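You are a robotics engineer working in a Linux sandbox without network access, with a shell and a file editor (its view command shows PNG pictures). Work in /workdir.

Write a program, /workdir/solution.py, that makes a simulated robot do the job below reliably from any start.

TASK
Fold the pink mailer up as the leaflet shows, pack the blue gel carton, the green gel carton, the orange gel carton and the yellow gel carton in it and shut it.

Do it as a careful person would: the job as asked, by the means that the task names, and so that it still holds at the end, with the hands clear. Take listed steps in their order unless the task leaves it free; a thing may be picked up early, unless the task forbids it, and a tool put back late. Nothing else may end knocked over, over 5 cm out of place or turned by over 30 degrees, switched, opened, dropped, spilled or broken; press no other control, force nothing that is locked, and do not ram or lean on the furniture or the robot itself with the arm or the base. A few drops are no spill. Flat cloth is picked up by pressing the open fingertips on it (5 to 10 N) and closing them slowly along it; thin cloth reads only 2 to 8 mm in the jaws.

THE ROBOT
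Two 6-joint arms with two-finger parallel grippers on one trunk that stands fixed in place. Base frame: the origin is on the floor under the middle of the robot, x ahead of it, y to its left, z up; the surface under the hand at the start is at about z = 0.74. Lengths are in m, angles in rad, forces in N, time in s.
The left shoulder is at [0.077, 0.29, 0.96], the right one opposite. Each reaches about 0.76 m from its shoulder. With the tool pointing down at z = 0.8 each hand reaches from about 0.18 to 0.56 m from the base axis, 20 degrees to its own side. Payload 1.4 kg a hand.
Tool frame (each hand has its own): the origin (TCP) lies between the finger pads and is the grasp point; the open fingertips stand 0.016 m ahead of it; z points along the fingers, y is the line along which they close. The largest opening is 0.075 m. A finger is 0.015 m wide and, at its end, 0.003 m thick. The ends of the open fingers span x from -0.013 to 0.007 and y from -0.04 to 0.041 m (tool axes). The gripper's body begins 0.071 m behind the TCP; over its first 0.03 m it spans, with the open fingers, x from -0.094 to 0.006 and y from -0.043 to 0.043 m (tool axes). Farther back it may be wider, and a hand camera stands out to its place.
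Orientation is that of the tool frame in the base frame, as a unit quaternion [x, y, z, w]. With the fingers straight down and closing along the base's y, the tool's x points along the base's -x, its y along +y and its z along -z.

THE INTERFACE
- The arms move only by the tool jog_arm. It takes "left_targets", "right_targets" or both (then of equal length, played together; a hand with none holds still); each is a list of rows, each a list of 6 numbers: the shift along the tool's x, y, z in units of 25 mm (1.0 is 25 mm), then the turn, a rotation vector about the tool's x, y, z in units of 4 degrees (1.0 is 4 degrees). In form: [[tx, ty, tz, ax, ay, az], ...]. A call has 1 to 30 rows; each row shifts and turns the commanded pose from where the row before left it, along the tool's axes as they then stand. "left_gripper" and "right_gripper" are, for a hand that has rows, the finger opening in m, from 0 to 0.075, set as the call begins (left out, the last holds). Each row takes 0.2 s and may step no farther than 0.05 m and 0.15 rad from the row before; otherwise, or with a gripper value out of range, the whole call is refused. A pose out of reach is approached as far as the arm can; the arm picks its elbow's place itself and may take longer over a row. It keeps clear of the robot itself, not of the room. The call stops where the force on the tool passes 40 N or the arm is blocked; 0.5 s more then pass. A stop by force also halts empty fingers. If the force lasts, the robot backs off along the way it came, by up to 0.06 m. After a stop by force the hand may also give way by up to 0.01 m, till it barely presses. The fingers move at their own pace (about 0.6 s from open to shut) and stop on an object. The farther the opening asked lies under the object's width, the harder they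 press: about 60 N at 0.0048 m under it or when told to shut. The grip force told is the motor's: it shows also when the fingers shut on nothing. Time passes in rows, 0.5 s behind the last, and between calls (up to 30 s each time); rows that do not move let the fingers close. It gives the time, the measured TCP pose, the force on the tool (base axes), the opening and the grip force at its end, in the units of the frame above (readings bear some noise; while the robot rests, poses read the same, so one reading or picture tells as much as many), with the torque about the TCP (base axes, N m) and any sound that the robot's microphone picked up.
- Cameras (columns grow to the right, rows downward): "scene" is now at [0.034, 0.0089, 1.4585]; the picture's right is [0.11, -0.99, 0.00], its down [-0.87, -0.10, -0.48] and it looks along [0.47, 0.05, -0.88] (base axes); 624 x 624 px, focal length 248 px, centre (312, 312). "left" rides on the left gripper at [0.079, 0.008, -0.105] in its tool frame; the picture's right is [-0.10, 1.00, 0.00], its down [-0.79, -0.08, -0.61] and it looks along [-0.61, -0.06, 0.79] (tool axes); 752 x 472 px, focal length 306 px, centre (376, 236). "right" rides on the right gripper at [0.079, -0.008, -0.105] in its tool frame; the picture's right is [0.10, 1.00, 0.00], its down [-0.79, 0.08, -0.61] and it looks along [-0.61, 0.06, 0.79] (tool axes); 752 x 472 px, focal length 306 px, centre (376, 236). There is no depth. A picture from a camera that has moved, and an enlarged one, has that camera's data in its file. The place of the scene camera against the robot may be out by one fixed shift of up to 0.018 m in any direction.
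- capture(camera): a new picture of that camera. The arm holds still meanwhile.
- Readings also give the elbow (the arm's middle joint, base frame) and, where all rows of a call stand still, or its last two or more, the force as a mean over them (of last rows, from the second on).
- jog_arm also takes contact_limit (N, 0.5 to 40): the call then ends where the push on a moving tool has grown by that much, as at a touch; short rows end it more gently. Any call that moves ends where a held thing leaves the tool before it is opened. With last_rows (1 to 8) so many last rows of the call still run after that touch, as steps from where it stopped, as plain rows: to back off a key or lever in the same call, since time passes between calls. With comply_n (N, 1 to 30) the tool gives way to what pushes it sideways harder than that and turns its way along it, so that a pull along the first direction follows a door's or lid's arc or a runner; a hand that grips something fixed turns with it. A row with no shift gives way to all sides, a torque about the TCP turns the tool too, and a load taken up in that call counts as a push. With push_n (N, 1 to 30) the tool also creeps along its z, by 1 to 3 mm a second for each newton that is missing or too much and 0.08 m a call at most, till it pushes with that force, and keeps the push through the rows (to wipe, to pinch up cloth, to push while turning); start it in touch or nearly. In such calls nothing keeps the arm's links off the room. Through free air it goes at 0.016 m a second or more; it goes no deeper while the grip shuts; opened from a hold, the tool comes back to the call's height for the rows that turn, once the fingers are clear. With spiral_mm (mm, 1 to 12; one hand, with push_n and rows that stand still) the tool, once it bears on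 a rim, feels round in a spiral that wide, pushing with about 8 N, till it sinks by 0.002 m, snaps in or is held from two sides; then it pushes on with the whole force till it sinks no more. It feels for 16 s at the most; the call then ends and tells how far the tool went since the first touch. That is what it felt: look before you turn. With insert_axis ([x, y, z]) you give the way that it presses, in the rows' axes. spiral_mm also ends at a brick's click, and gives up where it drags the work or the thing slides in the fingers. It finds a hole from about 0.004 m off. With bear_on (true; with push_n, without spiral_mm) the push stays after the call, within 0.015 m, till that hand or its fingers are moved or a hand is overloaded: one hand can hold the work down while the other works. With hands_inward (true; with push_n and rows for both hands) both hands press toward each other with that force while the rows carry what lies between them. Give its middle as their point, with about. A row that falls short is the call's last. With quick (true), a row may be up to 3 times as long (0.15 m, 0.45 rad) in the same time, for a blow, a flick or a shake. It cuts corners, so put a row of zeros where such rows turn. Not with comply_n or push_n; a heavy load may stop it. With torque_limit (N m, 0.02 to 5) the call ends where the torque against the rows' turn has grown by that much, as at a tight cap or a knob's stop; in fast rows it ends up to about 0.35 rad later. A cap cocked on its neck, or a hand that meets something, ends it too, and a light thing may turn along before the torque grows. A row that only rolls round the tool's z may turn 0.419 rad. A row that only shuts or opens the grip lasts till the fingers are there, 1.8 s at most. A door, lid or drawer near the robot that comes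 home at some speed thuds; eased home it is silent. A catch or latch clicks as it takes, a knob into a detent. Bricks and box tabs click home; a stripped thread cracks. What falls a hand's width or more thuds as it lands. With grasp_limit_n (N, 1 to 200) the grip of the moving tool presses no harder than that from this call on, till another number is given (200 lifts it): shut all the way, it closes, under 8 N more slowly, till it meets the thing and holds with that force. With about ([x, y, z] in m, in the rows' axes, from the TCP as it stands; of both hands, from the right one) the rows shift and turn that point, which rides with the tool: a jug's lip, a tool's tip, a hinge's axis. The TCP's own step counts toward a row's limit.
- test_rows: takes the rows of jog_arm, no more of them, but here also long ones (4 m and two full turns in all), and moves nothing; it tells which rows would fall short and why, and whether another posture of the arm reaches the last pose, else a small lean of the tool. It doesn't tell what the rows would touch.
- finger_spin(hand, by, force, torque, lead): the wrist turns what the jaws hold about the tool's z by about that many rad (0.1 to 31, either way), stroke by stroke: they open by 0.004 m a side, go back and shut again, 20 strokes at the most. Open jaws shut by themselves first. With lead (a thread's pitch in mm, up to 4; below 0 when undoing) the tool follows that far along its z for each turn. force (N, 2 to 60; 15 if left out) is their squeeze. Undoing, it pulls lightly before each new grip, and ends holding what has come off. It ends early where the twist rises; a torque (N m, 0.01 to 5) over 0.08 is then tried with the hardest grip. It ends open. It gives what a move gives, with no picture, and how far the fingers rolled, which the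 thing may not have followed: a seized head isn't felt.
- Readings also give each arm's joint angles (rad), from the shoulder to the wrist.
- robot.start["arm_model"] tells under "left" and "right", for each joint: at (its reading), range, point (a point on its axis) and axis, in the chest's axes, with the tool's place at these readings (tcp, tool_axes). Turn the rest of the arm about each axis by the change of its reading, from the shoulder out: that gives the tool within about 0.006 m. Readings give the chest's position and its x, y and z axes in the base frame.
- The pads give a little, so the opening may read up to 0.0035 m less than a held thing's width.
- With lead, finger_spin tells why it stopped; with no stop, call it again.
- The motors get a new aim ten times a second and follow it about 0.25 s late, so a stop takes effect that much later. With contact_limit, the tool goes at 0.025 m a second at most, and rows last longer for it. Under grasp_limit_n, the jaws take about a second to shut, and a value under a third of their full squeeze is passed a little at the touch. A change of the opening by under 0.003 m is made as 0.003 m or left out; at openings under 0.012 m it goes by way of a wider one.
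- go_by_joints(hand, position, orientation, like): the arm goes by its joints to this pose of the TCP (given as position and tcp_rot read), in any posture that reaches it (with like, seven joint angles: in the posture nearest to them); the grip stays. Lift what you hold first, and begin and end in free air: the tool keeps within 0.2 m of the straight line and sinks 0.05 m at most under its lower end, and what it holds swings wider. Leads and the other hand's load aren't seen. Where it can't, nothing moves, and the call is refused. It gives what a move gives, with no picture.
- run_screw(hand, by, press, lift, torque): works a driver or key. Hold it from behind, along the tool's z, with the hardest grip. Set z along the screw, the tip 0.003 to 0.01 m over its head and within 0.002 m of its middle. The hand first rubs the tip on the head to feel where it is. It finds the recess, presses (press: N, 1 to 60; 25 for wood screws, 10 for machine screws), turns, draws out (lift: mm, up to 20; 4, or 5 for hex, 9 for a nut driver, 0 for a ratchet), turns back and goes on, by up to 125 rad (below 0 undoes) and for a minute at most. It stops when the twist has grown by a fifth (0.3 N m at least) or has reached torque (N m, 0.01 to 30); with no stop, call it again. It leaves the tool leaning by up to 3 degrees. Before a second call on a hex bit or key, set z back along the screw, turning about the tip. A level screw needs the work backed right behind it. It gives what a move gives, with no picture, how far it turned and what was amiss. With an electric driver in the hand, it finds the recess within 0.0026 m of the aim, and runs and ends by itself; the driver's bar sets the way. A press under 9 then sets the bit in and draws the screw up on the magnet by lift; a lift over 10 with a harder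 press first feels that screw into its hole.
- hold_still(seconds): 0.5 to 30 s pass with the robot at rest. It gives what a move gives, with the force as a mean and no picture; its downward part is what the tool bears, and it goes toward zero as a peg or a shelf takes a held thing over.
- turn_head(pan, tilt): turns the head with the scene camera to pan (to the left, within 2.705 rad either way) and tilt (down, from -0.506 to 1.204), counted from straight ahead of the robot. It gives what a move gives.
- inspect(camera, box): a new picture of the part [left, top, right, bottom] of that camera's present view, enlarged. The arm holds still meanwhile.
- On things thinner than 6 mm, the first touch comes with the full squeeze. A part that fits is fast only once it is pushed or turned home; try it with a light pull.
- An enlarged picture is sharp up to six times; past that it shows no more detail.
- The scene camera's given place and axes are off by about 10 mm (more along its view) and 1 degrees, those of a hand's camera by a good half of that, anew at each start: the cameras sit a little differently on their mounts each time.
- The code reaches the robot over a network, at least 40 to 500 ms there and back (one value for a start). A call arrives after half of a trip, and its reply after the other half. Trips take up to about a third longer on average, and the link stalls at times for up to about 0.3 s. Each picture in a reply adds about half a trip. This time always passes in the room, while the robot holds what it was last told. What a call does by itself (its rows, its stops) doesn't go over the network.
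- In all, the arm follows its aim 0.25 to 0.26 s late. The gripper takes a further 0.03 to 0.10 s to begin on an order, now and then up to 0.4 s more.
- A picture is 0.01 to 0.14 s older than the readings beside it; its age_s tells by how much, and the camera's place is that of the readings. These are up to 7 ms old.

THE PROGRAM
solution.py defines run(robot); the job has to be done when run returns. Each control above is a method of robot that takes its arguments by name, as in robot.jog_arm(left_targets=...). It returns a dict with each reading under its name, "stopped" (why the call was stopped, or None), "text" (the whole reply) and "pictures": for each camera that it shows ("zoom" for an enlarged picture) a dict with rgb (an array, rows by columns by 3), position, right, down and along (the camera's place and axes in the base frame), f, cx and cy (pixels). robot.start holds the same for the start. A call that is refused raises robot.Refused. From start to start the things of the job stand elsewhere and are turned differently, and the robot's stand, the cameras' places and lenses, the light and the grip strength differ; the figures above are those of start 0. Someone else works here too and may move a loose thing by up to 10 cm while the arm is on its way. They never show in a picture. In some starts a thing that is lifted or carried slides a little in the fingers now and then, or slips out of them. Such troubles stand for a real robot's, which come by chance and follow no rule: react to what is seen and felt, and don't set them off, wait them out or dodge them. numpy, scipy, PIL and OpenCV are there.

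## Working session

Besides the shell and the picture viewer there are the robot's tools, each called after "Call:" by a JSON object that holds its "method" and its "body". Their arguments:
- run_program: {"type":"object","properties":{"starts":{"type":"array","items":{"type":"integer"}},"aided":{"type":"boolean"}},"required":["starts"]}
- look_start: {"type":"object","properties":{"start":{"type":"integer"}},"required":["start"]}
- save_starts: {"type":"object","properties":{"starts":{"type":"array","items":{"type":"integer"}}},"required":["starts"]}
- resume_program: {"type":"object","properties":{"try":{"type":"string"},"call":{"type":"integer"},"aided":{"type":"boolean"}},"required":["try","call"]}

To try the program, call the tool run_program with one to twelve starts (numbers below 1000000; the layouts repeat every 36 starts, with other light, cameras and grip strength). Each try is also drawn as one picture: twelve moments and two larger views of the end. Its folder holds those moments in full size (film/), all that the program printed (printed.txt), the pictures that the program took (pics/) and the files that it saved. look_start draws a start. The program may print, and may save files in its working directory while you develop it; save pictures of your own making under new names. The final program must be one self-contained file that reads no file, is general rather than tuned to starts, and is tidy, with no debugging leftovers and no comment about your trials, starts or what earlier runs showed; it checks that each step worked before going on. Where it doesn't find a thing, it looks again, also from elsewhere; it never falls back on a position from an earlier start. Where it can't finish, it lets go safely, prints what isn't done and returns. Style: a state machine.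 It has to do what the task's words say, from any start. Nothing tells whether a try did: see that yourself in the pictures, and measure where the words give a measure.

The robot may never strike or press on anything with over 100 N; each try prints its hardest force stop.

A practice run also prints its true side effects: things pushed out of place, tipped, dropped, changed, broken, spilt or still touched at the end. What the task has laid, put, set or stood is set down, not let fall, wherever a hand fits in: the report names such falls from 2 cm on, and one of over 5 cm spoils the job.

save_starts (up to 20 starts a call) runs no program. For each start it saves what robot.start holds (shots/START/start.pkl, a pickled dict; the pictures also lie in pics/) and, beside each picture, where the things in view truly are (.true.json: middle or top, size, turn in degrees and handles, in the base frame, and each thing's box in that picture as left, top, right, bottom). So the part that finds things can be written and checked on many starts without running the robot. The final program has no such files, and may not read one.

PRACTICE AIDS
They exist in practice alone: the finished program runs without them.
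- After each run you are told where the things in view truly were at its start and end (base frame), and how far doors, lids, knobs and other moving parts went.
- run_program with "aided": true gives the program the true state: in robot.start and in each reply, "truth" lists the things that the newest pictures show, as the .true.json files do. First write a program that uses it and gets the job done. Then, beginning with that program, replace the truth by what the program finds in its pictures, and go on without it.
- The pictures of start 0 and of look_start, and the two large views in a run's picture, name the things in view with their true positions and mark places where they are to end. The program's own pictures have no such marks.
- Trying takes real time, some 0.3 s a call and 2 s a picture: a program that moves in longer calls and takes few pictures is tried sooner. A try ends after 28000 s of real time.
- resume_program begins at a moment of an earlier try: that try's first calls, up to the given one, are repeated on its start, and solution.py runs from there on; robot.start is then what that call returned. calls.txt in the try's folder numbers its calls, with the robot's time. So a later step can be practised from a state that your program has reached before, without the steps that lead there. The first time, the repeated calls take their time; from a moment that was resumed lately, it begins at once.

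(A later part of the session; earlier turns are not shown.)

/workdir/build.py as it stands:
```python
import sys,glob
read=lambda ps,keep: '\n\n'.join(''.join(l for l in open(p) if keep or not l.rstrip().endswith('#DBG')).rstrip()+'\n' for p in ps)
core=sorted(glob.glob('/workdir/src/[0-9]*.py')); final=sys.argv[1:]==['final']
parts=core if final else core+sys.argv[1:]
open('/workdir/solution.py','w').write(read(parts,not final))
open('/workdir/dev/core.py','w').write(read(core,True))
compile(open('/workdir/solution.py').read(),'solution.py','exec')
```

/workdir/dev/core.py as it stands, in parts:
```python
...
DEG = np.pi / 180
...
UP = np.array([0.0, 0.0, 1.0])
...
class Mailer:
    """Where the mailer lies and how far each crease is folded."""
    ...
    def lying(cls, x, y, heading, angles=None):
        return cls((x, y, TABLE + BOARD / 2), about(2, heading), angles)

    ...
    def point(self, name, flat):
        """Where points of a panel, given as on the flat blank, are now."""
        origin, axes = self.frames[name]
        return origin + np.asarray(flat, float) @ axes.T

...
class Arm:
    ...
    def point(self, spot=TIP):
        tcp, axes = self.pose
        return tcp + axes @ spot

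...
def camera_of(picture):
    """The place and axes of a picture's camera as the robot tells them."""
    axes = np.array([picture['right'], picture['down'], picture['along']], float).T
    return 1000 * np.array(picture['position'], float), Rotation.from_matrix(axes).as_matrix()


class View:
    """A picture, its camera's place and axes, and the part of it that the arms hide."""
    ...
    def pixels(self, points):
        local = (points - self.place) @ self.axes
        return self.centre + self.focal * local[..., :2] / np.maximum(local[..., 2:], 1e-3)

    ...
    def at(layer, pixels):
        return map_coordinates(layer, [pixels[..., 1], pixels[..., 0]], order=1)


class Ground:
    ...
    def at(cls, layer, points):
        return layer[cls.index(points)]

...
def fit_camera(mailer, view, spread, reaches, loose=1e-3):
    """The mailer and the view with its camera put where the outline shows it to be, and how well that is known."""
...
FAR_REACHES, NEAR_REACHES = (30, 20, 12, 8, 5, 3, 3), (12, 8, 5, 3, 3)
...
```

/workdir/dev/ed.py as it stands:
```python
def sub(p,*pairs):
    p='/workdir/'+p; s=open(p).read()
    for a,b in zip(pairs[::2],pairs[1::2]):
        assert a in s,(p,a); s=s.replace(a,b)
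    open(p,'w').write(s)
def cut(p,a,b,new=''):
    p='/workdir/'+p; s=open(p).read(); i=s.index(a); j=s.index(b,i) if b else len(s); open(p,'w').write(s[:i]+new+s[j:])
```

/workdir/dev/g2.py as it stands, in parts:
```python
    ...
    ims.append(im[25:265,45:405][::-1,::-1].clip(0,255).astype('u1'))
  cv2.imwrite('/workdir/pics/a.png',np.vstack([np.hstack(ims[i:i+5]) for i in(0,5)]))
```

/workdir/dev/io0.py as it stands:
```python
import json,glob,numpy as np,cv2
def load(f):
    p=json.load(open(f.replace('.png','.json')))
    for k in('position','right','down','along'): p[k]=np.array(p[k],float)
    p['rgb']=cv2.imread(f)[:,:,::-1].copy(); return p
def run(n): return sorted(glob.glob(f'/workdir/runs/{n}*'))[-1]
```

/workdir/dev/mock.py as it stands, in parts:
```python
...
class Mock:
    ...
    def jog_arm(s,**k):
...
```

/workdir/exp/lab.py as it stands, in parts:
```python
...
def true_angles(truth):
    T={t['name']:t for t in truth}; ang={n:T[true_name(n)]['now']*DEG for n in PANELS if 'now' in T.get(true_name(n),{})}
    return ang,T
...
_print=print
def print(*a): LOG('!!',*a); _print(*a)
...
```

```bash
cd /workdir && export OMP_NUM_THREADS=1; grep -A3 '^CAL' runs/061_start23/notes.txt | cut -c1-200; ls runs/061_start23/pics | grep -E 'left.png|right.png' | tr '\n' ' '; cat > dev/sl.py <<'E'
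from core import *
from io0 import load
import glob,pickle
M=pickle.load(open('/workdir/runs/061_start23/meta.pkl','rb')); m=Mailer.lying(*M['looks'][0]['prior'][:3]); rows=[]
for f in sorted(glob.glob('/workdir/runs/061_start23/pics/*_right.png')+glob.glob('/workdir/runs/061_start23/pics/*_left.png'))[2:]:
    p=load(f); v=View(p,camera_of(p)); mm,v,_,c=fit_camera(m,v,(30,.08),(40,)+FAR_REACHES)
    if c[0]<c[1]*1.2: continue
    for s in(1,-1):
        d=np.linalg.norm(mm.point('base',(s*104,0,0))-v.place)
        U,V=np.meshgrid(np.arange(90,125,.125),np.arange(-70,70,.25),indexing='ij'); P=mm.point('base',np.dstack([s*U,V,0*U+1.4])); px=v.pixels(P)
        if (px>0).all() and (px<(752,472)).all(): rows.append((d,f[-14:],s,np.dstack([v.at(v.rgb[:,:,k],px) for k in(2,1,0)])))
rows.sort(key=lambda r:r[0]); print([(round(r[0]),r[1],r[2]) for r in rows[:6]]); ims=[]
for r in rows[:6]:
    im=np.clip((r[3]-r[3].mean())*2+150,0,255).astype('u1').copy()
    for u in range(95,125,5): cv2.putText(im,str(u),(0,(u-90)*8+3),0,.35,(0,0,0)); im[(u-90)*8,25:40]=0; im[(u-90)*8,270:290]=0
    ims.append(im)
cv2.imwrite('/workdir/pics/a.png',np.vstack([np.hstack(ims[i:i+2]) for i in(0,2)]))
E
cd dev && python3 sl.py
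```

```text
CAL 10 / 10 off [14.4 -9.6] [[0.6, 1.3, 0.7, 0.2, 0.3, 0.1], [0.7, 0.7, 2.8, 0.4, 0.1, 0.1]] camshift [ 20.2  -4.6 -13.8]
    [-1.8 -0.  -1.  -3.  -0.2  2.1] [  73.8   10.1 -104.9]
    [-2.1  1.  -0.8  1.  -0.2 -3.1] [ 82.2 -10.9 -99. ]
   cartons [[8.0, -17.0], [6.0, -17.0], [4.0, -18.0], [1.0, -18.0]]
--
CAL 26 / 26 off [ 14.3 -11. ] [[0.5, 1.3, 0.9, 0.3, 0.2, 0.2], [1.3, 1.5, 2.9, 0.4, 0.2, 0.3]] camshift [ 19.6  -5.3 -13.9]
    [-2.1 -0.  -0.9 -2.9 -0.2  2.1] [  73.8   10.3 -104.6]
    [-2.2  0.2  0.2  0.7 -0.1 -3. ] [ 81.2 -11.3 -97.8]
   cartons [[7.0, -20.0], [5.0, -19.0], [3.0, -20.0], [-0.0, -21.0]]
000_left.png 000_right.png 020_left.png 023_left.png 027_left.png 032_left.png 037_left.png 044_right.png 049_right.png 053_right.png 058_right.png 063_right.png 074_left.png 078_left.png 083_left.png 086_left.png 091_left.png 095_left.png 099_left.png 104_left.png 110_right.png 113_right.png 117_right.png 120_right.png 125_right.png 130_right.png 134_right.png 138_right.png [(222, '/138_right.png', -1), (252, 's/023_left.png', -1), (260, '/053_right.png', 1), (266, '/058_right.png', 1), (270, '/117_right.png', 1), (276, '/125_right.png', 1)]
```

View /workdir/pics/a.png

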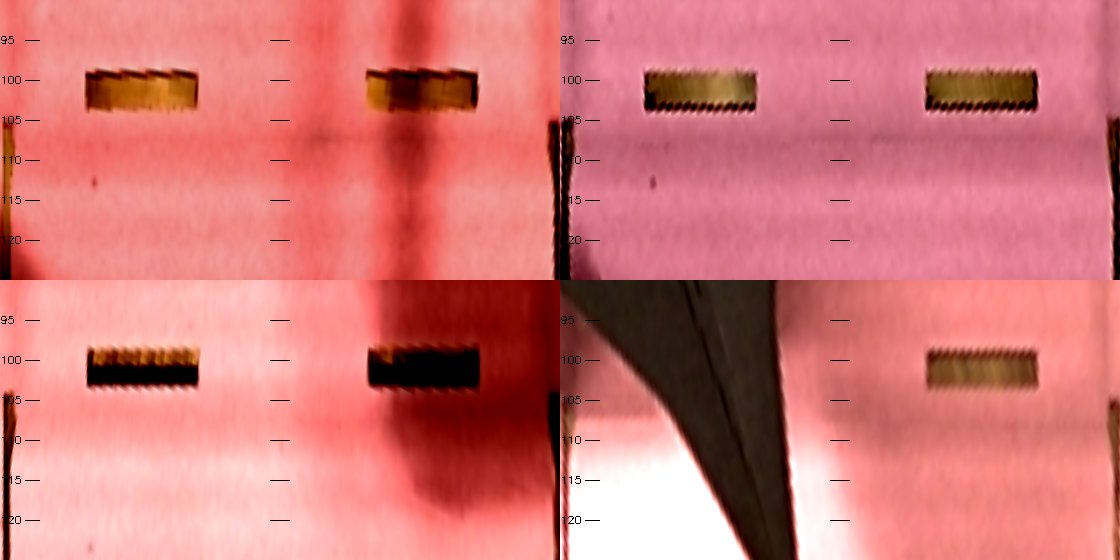

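```bash
cd /workdir && cat > exp/t.py <<'E'
def run(robot):
    last=[robot.start]
    def show(tag):
        r=last[0]; a,_=true_angles(r['truth']); o,t,i=(a.get('right '+k,np.nan) for k in('outer','top','inner'))
        inw=63*np.sin(o-np.pi/2)+6.8*np.sin(o+t-np.pi/2)+64*np.sin(o+t+i-np.pi/2); h=63*np.sin(o)+6.8*np.sin(o+t)+64*np.sin(o+t+i)
        _print('%-10s gap %.1f z %.1f o %.1f t %.1f i %.1f u %.1f h %.1f'%(tag,r['right_finger_gap']*1000,r['right_position'][2]*1000-740,o/DEG,t/DEG,i/DEG,108.3-inw,h),r.get('heard') or '',(r.get('stopped') or '')[:40])
    def jog(n,down=0,**k):
        R=Rotation.from_quat(last[0]['right_tcp_rot']).as_matrix(); d=(-UP*down/n/25)@R
        last[0]=robot.jog_arm(right_targets=[[*d,0,0,0]]*n,**k)
    show('start')
    for f in(3,4,5,6,7,10,15,25):
        jog(6,right_gripper=0.0,grasp_limit_n=f); show('f%d'%f)
    jog(4,grasp_limit_n=10,right_gripper=0.0); show('f10')
    for k in range(5): jog(3,10); show('down')
E
python3 build.py exp/lab.py exp/t.py
```

```text
(no output)
```

Call:
{"method": "resume_program", "body": {"try": "061_start23", "call": 646, "aided": true}}

```text
start 23: the program ran to its end; ended at 1233 s after 14 calls; force stops 0; side effects: box is still touched; box right side is still touched; box right inner is still touched; box left front ear is still touched; box left back ear is still touched; picture: runs/062_start23/film.png
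truly, at the start (base frame, m): pink mailer middle [0.314, 0.207, 0.741], turned -37.0 degrees; blue gel carton middle [0.581, 0.038, 0.766], turned -164.0 degrees; pink mailer inside top [0.317, 0.21, 0.743], turned -37.0 degrees; green gel carton middle [0.596, -0.031, 0.766], turned -169.0 degrees; orange gel carton middle [0.611, -0.099, 0.766], turned -166.0 degrees; yellow gel carton middle [0.627, -0.167, 0.766], turned -170.0 degrees; pink mailer back wall middle [0.373, 0.285, 0.741], turned to -0.0 degrees (shut 90.0, open 0.0); pink mailer front wall middle [0.256, 0.128, 0.741], turned to 0.0 degrees (shut 90.0, open 0.0); pink mailer left outer wall middle [0.203, 0.291, 0.741], turned to 0.0 degrees (shut 90.0, open 0.0); pink mailer right outer wall middle [0.426, 0.122, 0.741], turned to 0.0 degrees (shut 90.0, open 0.0); pink mailer left back ear middle [0.265, 0.365, 0.741], turned to 0.0 degrees (shut 90.0, open 0.0); pink mailer right back ear middle [0.48, 0.203, 0.741], turned to 0.0 degrees (shut 90.0, open 0.0); pink mailer left wall top middle [0.175, 0.312, 0.741], turned to 0.0 degrees (shut 90.0, open 0.0); pink mailer lid middle [0.431, 0.362, 0.741], turned to 0.0 degrees (shut 90.0, open 0.0); pink mailer right wall top middle [0.454, 0.101, 0.741], turned to 0.0 degrees (shut 90.0, open 0.0); pink mailer right front ear middle [0.364, 0.048, 0.741], turned to -0.0 degrees (shut 90.0, open 0.0)
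truly, at the end (base frame, m): pink mailer middle [0.371, 0.072, 0.741], turned -89.0 degrees; blue gel carton middle [0.581, 0.038, 0.766], turned -164.0 degrees; pink mailer inside top [0.375, 0.072, 0.743], turned -89.0 degrees; green gel carton middle [0.596, -0.031, 0.766], turned -169.0 degrees; orange gel carton middle [0.611, -0.099, 0.766], turned -166.0 degrees; yellow gel carton middle [0.627, -0.167, 0.766], turned -170.0 degrees; pink mailer right front ear middle [0.337, -0.034, 0.771], turned to 89.6 degrees (shut 90.0, open 0.0); pink mailer right outer wall middle [0.373, -0.036, 0.773], turned to 89.5 degrees (shut 90.0, open 0.0); pink mailer right inner wall middle [0.373, -0.026, 0.776], turned to 102.2 degrees (shut 90.0, open 0.0); pink mailer right wall top middle [0.373, -0.033, 0.806], turned to 71.6 degrees (shut 90.0, open 0.0); pink mailer left front ear middle [0.332, 0.174, 0.771], turned to 95.4 degrees (shut 90.0, open 0.0); pink mailer left back ear middle [0.406, 0.175, 0.773], turned to 95.3 degrees (shut 90.0, open 0.0); pink mailer right back ear middle [0.411, -0.032, 0.773], turned to 89.8 degrees (shut 90.0, open 0.0); pink mailer front wall middle [0.305, 0.071, 0.773], turned to 91.3 degrees (shut 90.0, open 0.0); pink mailer left outer wall middle [0.368, 0.212, 0.742], turned to 0.1 degrees (shut 90.0, open 0.0); pink mailer back wall middle [0.439, 0.074, 0.773], turned to 87.8 degrees (shut 90.0, open 0.0)
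truly, parts that move: pink mailer back wall turns from 90 (shut) to 0 (open) degrees: -0 at the start, -0.2 to 138.3 on the way, 87.8 at the end; pink mailer front wall turns from 90 (shut) to 0 (open) degrees: 0 at the start, 0 to 139.4 on the way, 91.3 at the end; pink mailer left outer wall turns from 90 (shut) to 0 (open) degrees: 0 at the start, -0.1 to 1.6 on the way, 0.1 at the end; pink mailer right outer wall turns from 90 (shut) to 0 (open) degrees: 0 at the start, -0.1 to 90.3 on the way, 89.5 at the end; pink mailer left back ear turns from 90 (shut) to 0 (open) degrees: 0 at the start, -18.6 to 152.4 on the way, 95.3 at the end; pink mailer right back ear turns from 90 (shut) to 0 (open) degrees: 0 at the start, -1.2 to 153.7 on the way, 89.8 at the end; pink mailer left wall top turns from 90 (shut) to 0 (open) degrees: 0 at the start, -1 to 7.7 on the way, 0.4 at the end; pink mailer lid turns from 90 (shut) to 0 (open) degrees: 0 at the start, -0.7 to 0.4 on the way, -0.7 at the end
start      gap 16.8 z 39.2 o 90.1 t 76.0 i 93.4 u 89.9 h 1.7  
f3         gap 17.1 z 39.2 o 89.9 t 75.9 i 93.8 u 90.3 h 1.7  
f4         gap 17.1 z 39.2 o 89.8 t 75.9 i 93.8 u 90.3 h 1.8  
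f5         gap 17.1 z 39.2 o 89.8 t 76.0 i 93.8 u 90.4 h 1.7  
f6         gap 16.8 z 39.0 o 89.7 t 76.1 i 93.8 u 90.5 h 1.7  
f7         gap 16.8 z 39.0 o 89.6 t 76.1 i 93.8 u 90.5 h 1.7  
f10        gap 16.8 z 38.9 o 89.5 t 76.2 i 93.9 u 90.7 h 1.7  
f15        gap 16.2 z 38.9 o 89.5 t 75.6 i 94.9 u 91.2 h 1.7  
f25        gap 14.8 z 39.1 o 89.8 t 73.2 i 98.9 u 93.0 h 1.6  
f10        gap 14.8 z 39.1 o 89.8 t 72.9 i 99.3 u 93.1 h 1.6  
down       gap 14.8 z 38.2 o 89.7 t 72.8 i 99.5 u 93.2 h 1.7  
down       gap 14.8 z 37.3 o 89.7 t 72.8 i 99.6 u 93.3 h 1.7  
down       gap 15.1 z 34.1 o 89.7 t 72.7 i 99.7 u 93.4 h 1.7  
down       gap 16.5 z 22.7 o 89.6 t 72.6 i 100.0 u 93.6 h 1.7  
down       gap 15.9 z 18.9 o 89.5 t 71.6 i 102.2 u 94.9 h 1.6
```

```bash
cd /workdir && python3 - <<'E'
import sys; sys.path.insert(0,'dev')
from ed import *
cut('exp/t.py',"    for f in(3,4",None,"""    for f in(30,34,38,42,46,50,56,200):
        jog(6,right_gripper=0.0,grasp_limit_n=f); show('f%d'%f)
    for f in(30,15,8,5,3,2): jog(6,grasp_limit_n=f,right_gripper=0.0); show('f%d'%f)
    jog(6,grasp_limit_n=14,right_gripper=0.0); show('f14')
    for k in range(6): jog(3,8); show('down')
""")
E
python3 build.py exp/lab.py exp/t.py
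```

```text
(no output)
```

Call:
{"method": "resume_program", "body": {"try": "061_start23", "call": 646, "aided": true}}

```text
start 23: the program ran to its end; ended at 1244 s after 21 calls; force stops 0; side effects: box right side is still touched; box right inner is still touched; box left front ear is still touched; box left back ear is still touched; picture: runs/063_start23/film.png
truly, at the start (base frame, m): pink mailer middle [0.314, 0.207, 0.741], turned -37.0 degrees; blue gel carton middle [0.581, 0.038, 0.766], turned -164.0 degrees; pink mailer inside top [0.317, 0.21, 0.743], turned -37.0 degrees; green gel carton middle [0.596, -0.031, 0.766], turned -169.0 degrees; orange gel carton middle [0.611, -0.099, 0.766], turned -166.0 degrees; yellow gel carton middle [0.627, -0.167, 0.766], turned -170.0 degrees; pink mailer back wall middle [0.373, 0.285, 0.741], turned to -0.0 degrees (shut 90.0, open 0.0); pink mailer front wall middle [0.256, 0.128, 0.741], turned to 0.0 degrees (shut 90.0, open 0.0); pink mailer left outer wall middle [0.203, 0.291, 0.741], turned to 0.0 degrees (shut 90.0, open 0.0); pink mailer right outer wall middle [0.426, 0.122, 0.741], turned to 0.0 degrees (shut 90.0, open 0.0); pink mailer left back ear middle [0.265, 0.365, 0.741], turned to 0.0 degrees (shut 90.0, open 0.0); pink mailer right back ear middle [0.48, 0.203, 0.741], turned to 0.0 degrees (shut 90.0, open 0.0); pink mailer left wall top middle [0.175, 0.312, 0.741], turned to 0.0 degrees (shut 90.0, open 0.0); pink mailer lid middle [0.431, 0.362, 0.741], turned to 0.0 degrees (shut 90.0, open 0.0); pink mailer right wall top middle [0.454, 0.101, 0.741], turned to 0.0 degrees (shut 90.0, open 0.0); pink mailer right front ear middle [0.364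, 0.048, 0.741], turned to -0.0 degrees (shut 90.0, open 0.0)
truly, at the end (base frame, m): pink mailer middle [0.371, 0.073, 0.741], turned -89.0 degrees; pink mailer inside top [0.375, 0.073, 0.743], turned -89.0 degrees; green gel carton middle [0.596, -0.031, 0.766], turned -169.0 degrees; orange gel carton middle [0.611, -0.099, 0.766], turned -166.0 degrees; yellow gel carton middle [0.627, -0.167, 0.766], turned -170.0 degrees; pink mailer right front ear middle [0.337, -0.033, 0.771], turned to 89.6 degrees (shut 90.0, open 0.0); pink mailer right inner wall middle [0.373, -0.029, 0.776], turned to 110.1 degrees (shut 90.0, open 0.0); pink mailer right outer wall middle [0.373, -0.035, 0.773], turned to 90.0 degrees (shut 90.0, open 0.0); pink mailer right wall top middle [0.373, -0.032, 0.806], turned to 70.0 degrees (shut 90.0, open 0.0); pink mailer left front ear middle [0.333, 0.174, 0.771], turned to 95.6 degrees (shut 90.0, open 0.0); pink mailer left back ear middle [0.407, 0.176, 0.773], turned to 95.4 degrees (shut 90.0, open 0.0); pink mailer front wall middle [0.305, 0.072, 0.773], turned to 91.2 degrees (shut 90.0, open 0.0); pink mailer left outer wall middle [0.368, 0.213, 0.742], turned to 0.0 degrees (shut 90.0, open 0.0); pink mailer back wall middle [0.439, 0.074, 0.773], turned to 87.2 degrees (shut 90.0, open 0.0); pink mailer left lid wing middle [0.441, 0.195, 0.871], turned to 1.1 degrees (shut 90.0, open 0.0); pink mailer lid middle [0.444, 0.075, 0.869], turned to -0.2 degrees (shut 90.0, open 0.0)
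truly, parts that move: pink mailer back wall turns from 90 (shut) to 0 (open) degrees: -0 at the start, -0 to 87.8 on the way, 87.2 at the end; pink mailer front wall turns from 90 (shut) to 0 (open) degrees: 0 at the start, 0 to 91.2 on the way, 91.2 at the end; pink mailer left outer wall turns from 90 (shut) to 0 (open) degrees: 0 at the start, 0 to 0.1 on the way, 0 at the end; pink mailer right outer wall turns from 90 (shut) to 0 (open) degrees: 0 at the start, 0 to 90.1 on the way, 90 at the end; pink mailer left back ear turns from 90 (shut) to 0 (open) degrees: 0 at the start, 0 to 95.4 on the way, 95.4 at the end; pink mailer right back ear turns from 90 (shut) to 0 (open) degrees: 0 at the start, 0 to 0 on the way, 0 at the end; pink mailer left wall top turns from 90 (shut) to 0 (open) degrees: 0 at the start, 0 to 0 on the way, 0 at the end; pink mailer lid turns from 90 (shut) to 0 (open) degrees: 0 at the start, -0.7 to 0 on the way, -0.2 at the end
start      gap 16.8 z 39.2 o 90.1 t 76.0 i 93.4 u 89.9 h 1.7  
f30        gap 16.2 z 39.2 o 90.1 t 75.1 i 95.0 u 90.7 h 1.7  
f34        gap 15.7 z 39.2 o 90.1 t 74.2 i 96.5 u 91.4 h 1.7  
f38        gap 15.1 z 39.0 o 90.1 t 73.0 i 98.5 u 92.3 h 1.7  
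f42        gap 8.7 z 38.5 o 90.0 t 69.5 i 110.6 u 102.0 h 1.4  
f46        gap 8.7 z 38.7 o 90.0 t 69.5 i 110.6 u 102.0 h 1.4  
f50        gap 8.7 z 38.7 o 90.0 t 69.5 i 110.6 u 102.0 h 1.4  
f56        gap 8.7 z 38.7 o 90.0 t 69.5 i 110.6 u 102.0 h 1.4  
f200       gap 8.7 z 38.7 o 90.0 t 69.5 i 110.6 u 102.0 h 1.4  
f30        gap 8.7 z 38.7 o 90.0 t 69.5 i 110.6 u 102.0 h 1.4  
f15        gap 8.7 z 38.6 o 90.0 t 69.5 i 110.6 u 102.0 h 1.4  
f8         gap 8.7 z 38.6 o 90.0 t 69.5 i 110.6 u 102.0 h 1.4  
f5         gap 8.7 z 38.6 o 90.0 t 69.5 i 110.5 u 101.9 h 1.4  
f3         gap 8.7 z 38.6 o 90.0 t 69.5 i 110.5 u 101.9 h 1.4  
f2         gap 8.7 z 38.6 o 90.0 t 69.5 i 110.5 u 101.9 h 1.4  
f14        gap 8.7 z 38.6 o 90.0 t 69.5 i 110.5 u 101.9 h 1.4  
down       gap 8.7 z 38.2 o 90.0 t 69.5 i 110.5 u 101.9 h 1.4  
down       gap 8.7 z 37.6 o 90.0 t 69.5 i 110.5 u 101.9 h 1.4  
down       gap 8.7 z 37.1 o 90.0 t 69.6 i 110.5 u 102.0 h 1.4  
down       gap 8.7 z 36.5 o 90.0 t 69.6 i 110.5 u 102.0 h 1.4  
down       gap 8.7 z 36.0 o 90.0 t 69.7 i 110.3 u 101.9 h 1.4  
down       gap 8.7 z 31.9 o 90.0 t 70.0 i 110.1 u 102.0 h 1.3
```

```bash
cd /workdir && python3 - <<'E'
import sys; sys.path.insert(0,'dev')
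from ed import *
cut('exp/t.py',"    for f in(30,34",None,"""    jog(6,right_gripper=0.0,grasp_limit_n=200); show('f200')
    jog(1,right_gripper=0.0135); show('open')
    for k in range(7): jog(1+k); show('wait')
    jog(6,right_gripper=0.0,grasp_limit_n=7); show('f7')
    jog(6,right_gripper=0.0,grasp_limit_n=200); show('f200')
    for k in range(3): jog(30); show('hold')
    jog(1,right_gripper=0.0135); show('open')
    for k in range(5): jog(1+k); show('wait')
""")
sub('exp/t.py',"u %.1f h %.1f","u %.2f h %.2f")
E
python3 build.py exp/lab.py exp/t.py; grep -h -B3 -A3 click runs/047*/printed.txt runs/050*/printed.txt | cut -c1-200 | head -30
```

```text
start gap 18.2 0.1 z 10.3 {'outer wall': 89.9, 'inner wall': 109.6, 'wall top': 69.3}
squeezed gap 8.4 50.0 z 20.0 {'outer wall': 90.1, 'inner wall': 110.6, 'wall top': 69.5}
6 gap 9.1 8.3 z 20.3 {'outer wall': 90.0, 'inner wall': 110.4, 'wall top': 69.6}
   SOUND t1077 heard: click, click [("right joints allow a turn about the tool's z of", [1.396, -2.793]), ('heard', 'click, click')]
press 10 gap 9.5 4.3 z 9.7 {'outer wall': 89.7, 'inner wall': 100.0, 'wall top': 80.3}
press 15 gap 9.5 4.5 z 5.4 {'outer wall': 90.1, 'inner wall': 99.9, 'wall top': 80.4}
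press 20 gap 9.5 4.0 z 4.8 {'outer wall': 90.0, 'inner wall': 99.9, 'wall top': 80.4}
--
 at 10   l t1514 gap 39.5 lag 1 -1 3 rot 0 -0 -0 F -0 -0 -1 | Ltop=96 Linner=34 | moved 0 0 -0 0
 at 11   l t1515 gap 37.6 lag 2 0 3 rot 0 -0 0 F 0 0 -3 | Ltop=99 Linner=42 | moved 0 0 -0 0
 at 12   l t1517 gap 31.5 lag 2 3 2 rot 1 -0 -0 F 1 1 -6 | Linner=54 | moved 0 0 -0 0
   SOUND t1526 heard: click, click
 at 13   l t1526 gap 12.5 lag 3 2 2 rot 0 -1 -0 F -0 0 -2 | front=89 LfrontE=90 LbackE=90 Louter=90 Ltop=80 Linner=99 | moved 6 1 -0 1
 squeezedl t1530 gap 8.7 lag 3 2 2 rot 1 -1 0 F -0 -0 0 | Ltop=81 | moved 4 1 1 1
 seated  l t1536 gap 9.5 lag 1 -1 -4 rot -0 -0 -0 F -0 -0 -1 | Ltop=82 Linner=98 | moved 2 -0 -0 1
```

Call:
{"method": "resume_program", "body": {"try": "061_start23", "call": 646, "aided": true}}

```text
start 23: the program ran to its end; ended at 1253 s after 20 calls; force stops 0; side effects: box right inner is still touched; box left front ear is still touched; box left back ear is still touched; picture: runs/064_start23/film.png
truly, at the start (base frame, m): pink mailer middle [0.314, 0.207, 0.741], turned -37.0 degrees; blue gel carton middle [0.581, 0.038, 0.766], turned -164.0 degrees; pink mailer inside top [0.317, 0.21, 0.743], turned -37.0 degrees; green gel carton middle [0.596, -0.031, 0.766], turned -169.0 degrees; orange gel carton middle [0.611, -0.099, 0.766], turned -166.0 degrees; yellow gel carton middle [0.627, -0.167, 0.766], turned -170.0 degrees; pink mailer back wall middle [0.373, 0.285, 0.741], turned to -0.0 degrees (shut 90.0, open 0.0); pink mailer front wall middle [0.256, 0.128, 0.741], turned to 0.0 degrees (shut 90.0, open 0.0); pink mailer left outer wall middle [0.203, 0.291, 0.741], turned to 0.0 degrees (shut 90.0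, open 0.0); pink mailer right outer wall middle [0.426, 0.122, 0.741], turned to 0.0 degrees (shut 90.0, open 0.0); pink mailer left back ear middle [0.265, 0.365, 0.741], turned to 0.0 degrees (shut 90.0, open 0.0); pink mailer right back ear middle [0.48, 0.203, 0.741], turned to 0.0 degrees (shut 90.0, open 0.0); pink mailer left wall top middle [0.175, 0.312, 0.741], turned to 0.0 degrees (shut 90.0, open 0.0); pink mailer lid middle [0.431, 0.362, 0.741], turned to 0.0 degrees (shut 90.0, open 0.0); pink mailer right wall top middle [0.454, 0.101, 0.741], turned to 0.0 degrees (shut 90.0, open 0.0); pink mailer right front ear middle [0.364, 0.048, 0.741], turned to -0.0 degrees (shut 90.0, open 0.0)
truly, at the end (base frame, m): pink mailer middle [0.371, 0.073, 0.741], turned -89.0 degrees; pink mailer inside top [0.375, 0.073, 0.743], turned -89.0 degrees; green gel carton middle [0.596, -0.031, 0.766], turned -169.0 degrees; orange gel carton middle [0.611, -0.099, 0.766], turned -166.0 degrees; yellow gel carton middle [0.627, -0.167, 0.766], turned -170.0 degrees; pink mailer right front ear middle [0.337, -0.033, 0.771], turned to 89.6 degrees (shut 90.0, open 0.0); pink mailer right inner wall middle [0.373, -0.027, 0.776], turned to 107.0 degrees (shut 90.0, open 0.0); pink mailer right outer wall middle [0.373, -0.036, 0.773], turned to 89.7 degrees (shut 90.0, open 0.0); pink mailer right wall top middle [0.373, -0.032, 0.806], turned to 69.5 degrees (shut 90.0, open 0.0); pink mailer left front ear middle [0.333, 0.174, 0.771], turned to 95.4 degrees (shut 90.0, open 0.0); pink mailer left back ear middle [0.407, 0.176, 0.773], turned to 95.3 degrees (shut 90.0, open 0.0); pink mailer front wall middle [0.305, 0.071, 0.773], turned to 91.3 degrees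 (shut 90.0, open 0.0); pink mailer left outer wall middle [0.368, 0.213, 0.742], turned to 0.1 degrees (shut 90.0, open 0.0); pink mailer back wall middle [0.439, 0.074, 0.773], turned to 87.4 degrees (shut 90.0, open 0.0); pink mailer left lid wing middle [0.441, 0.195, 0.871], turned to 1.1 degrees (shut 90.0, open 0.0); pink mailer lid middle [0.443, 0.074, 0.869], turned to -0.2 degrees (shut 90.0, open 0.0)
truly, parts that move: pink mailer back wall turns from 90 (shut) to 0 (open) degrees: -0 at the start, -0 to 87.8 on the way, 87.4 at the end; pink mailer front wall turns from 90 (shut) to 0 (open) degrees: 0 at the start, 0 to 91.3 on the way, 91.3 at the end; pink mailer left outer wall turns from 90 (shut) to 0 (open) degrees: 0 at the start, 0 to 0.1 on the way, 0.1 at the end; pink mailer right outer wall turns from 90 (shut) to 0 (open) degrees: 0 at the start, 0 to 90.1 on the way, 89.7 at the end; pink mailer left back ear turns from 90 (shut) to 0 (open) degrees: 0 at the start, 0 to 95.3 on the way, 95.3 at the end; pink mailer right back ear turns from 90 (shut) to 0 (open) degrees: 0 at the start, 0 to 0 on the way, 0 at the end; pink mailer left wall top turns from 90 (shut) to 0 (open) degrees: 0 at the start, 0 to 0 on the way, 0 at the end; pink mailer lid turns from 90 (shut) to 0 (open) degrees: 0 at the start, -0.7 to 0 on the way, -0.2 at the end
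start      gap 16.8 z 39.2 o 90.1 t 76.0 i 93.4 u 89.93 h 1.71  
f200       gap 8.4 z 38.6 o 90.0 t 69.2 i 110.9 u 102.05 h 1.41  
open       gap 13.9 z 39.5 o 89.5 t 71.6 i 102.3 u 95.06 h 1.62  
wait       gap 13.9 z 39.5 o 89.5 t 71.6 i 102.3 u 95.06 h 1.62  
wait       gap 13.9 z 39.5 o 89.5 t 71.6 i 102.3 u 95.06 h 1.62  
wait       gap 13.9 z 39.5 o 89.5 t 71.6 i 102.3 u 95.06 h 1.62  
wait       gap 13.9 z 39.4 o 89.5 t 71.6 i 102.3 u 95.06 h 1.62  
wait       gap 13.9 z 39.4 o 89.5 t 71.6 i 102.3 u 95.06 h 1.62  
wait       gap 13.9 z 39.4 o 89.5 t 71.6 i 102.3 u 95.06 h 1.62  
wait       gap 13.9 z 39.4 o 89.5 t 71.6 i 102.3 u 95.06 h 1.62  
f7         gap 8.7 z 39.2 o 90.0 t 70.0 i 110.1 u 102.02 h 1.33  
f200       gap 8.7 z 39.2 o 90.0 t 70.0 i 110.1 u 102.02 h 1.33  
hold       gap 8.7 z 39.2 o 90.0 t 70.0 i 110.1 u 102.02 h 1.33  
hold       gap 8.7 z 39.2 o 90.0 t 70.0 i 110.1 u 102.02 h 1.33  
hold       gap 8.7 z 39.2 o 90.0 t 69.9 i 110.1 u 101.91 h 1.34  
open       gap 13.9 z 39.2 o 89.8 t 69.5 i 107.1 u 98.14 h 1.53  
wait       gap 13.9 z 39.2 o 89.8 t 69.5 i 107.1 u 98.14 h 1.53  
wait       gap 13.9 z 39.2 o 89.8 t 69.5 i 107.1 u 98.14 h 1.53  
wait       gap 13.9 z 39.2 o 89.8 t 69.5 i 107.1 u 98.14 h 1.53  
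wait       gap 13.9 z 39.2 o 89.7 t 69.5 i 107.0 u 98.03 h 1.55  
wait       gap 13.9 z 39.2 o 89.7 t 69.5 i 107.0 u 98.03 h 1.55
```

```bash
cd /workdir && ls && wc -l src/*.py exp/lab.py exp/t.py && cat exp/t.py && cat exp/x.py
```

```text
build.py
dev
exp
geo.py
pics
runs
shots
solution.py
src
start0
tab.py
topdown.py
    65 src/00_head.py
    68 src/10_kin.py
    97 src/20_card.py
   202 src/30_world.py
   145 src/35_tracks.py
   485 src/37_moves.py
    88 src/38_steps.py
   192 src/40_motion.py
    99 src/50_sight.py
   154 src/52_find_card.py
   159 src/54_find_things.py
   118 src/56_eyes.py
   173 src/58_planner.py
   303 src/60_hands.py
   293 src/70_job.py
   108 exp/lab.py
    18 exp/t.py
  2767 total
def run(robot):
    last=[robot.start]
    def show(tag):
        r=last[0]; a,_=true_angles(r['truth']); o,t,i=(a.get('right '+k,np.nan) for k in('outer','top','inner'))
        inw=63*np.sin(o-np.pi/2)+6.8*np.sin(o+t-np.pi/2)+64*np.sin(o+t+i-np.pi/2); h=63*np.sin(o)+6.8*np.sin(o+t)+64*np.sin(o+t+i)
        _print('%-10s gap %.1f z %.1f o %.1f t %.1f i %.1f u %.2f h %.2f'%(tag,r['right_finger_gap']*1000,r['right_position'][2]*1000-740,o/DEG,t/DEG,i/DEG,108.3-inw,h),r.get('heard') or '',(r.get('stopped') or '')[:40])
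    def jog(n,down=0,**k):
        R=Rotation.from_quat(last[0]['right_tcp_rot']).as_matrix(); d=(-UP*down/n/25)@R
        last[0]=robot.jog_arm(right_targets=[[*d,0,0,0]]*n,**k)
    show('start')
    jog(6,right_gripper=0.0,grasp_limit_n=200); show('f200')
    jog(1,right_gripper=0.0135); show('open')
    for k in range(7): jog(1+k); show('wait')
    jog(6,right_gripper=0.0,grasp_limit_n=7); show('f7')
    jog(6,right_gripper=0.0,grasp_limit_n=200); show('f200')
    for k in range(3): jog(30); show('hold')
    jog(1,right_gripper=0.0135); show('open')
    for k in range(5): jog(1+k); show('wait')
STOP_AT=None
```

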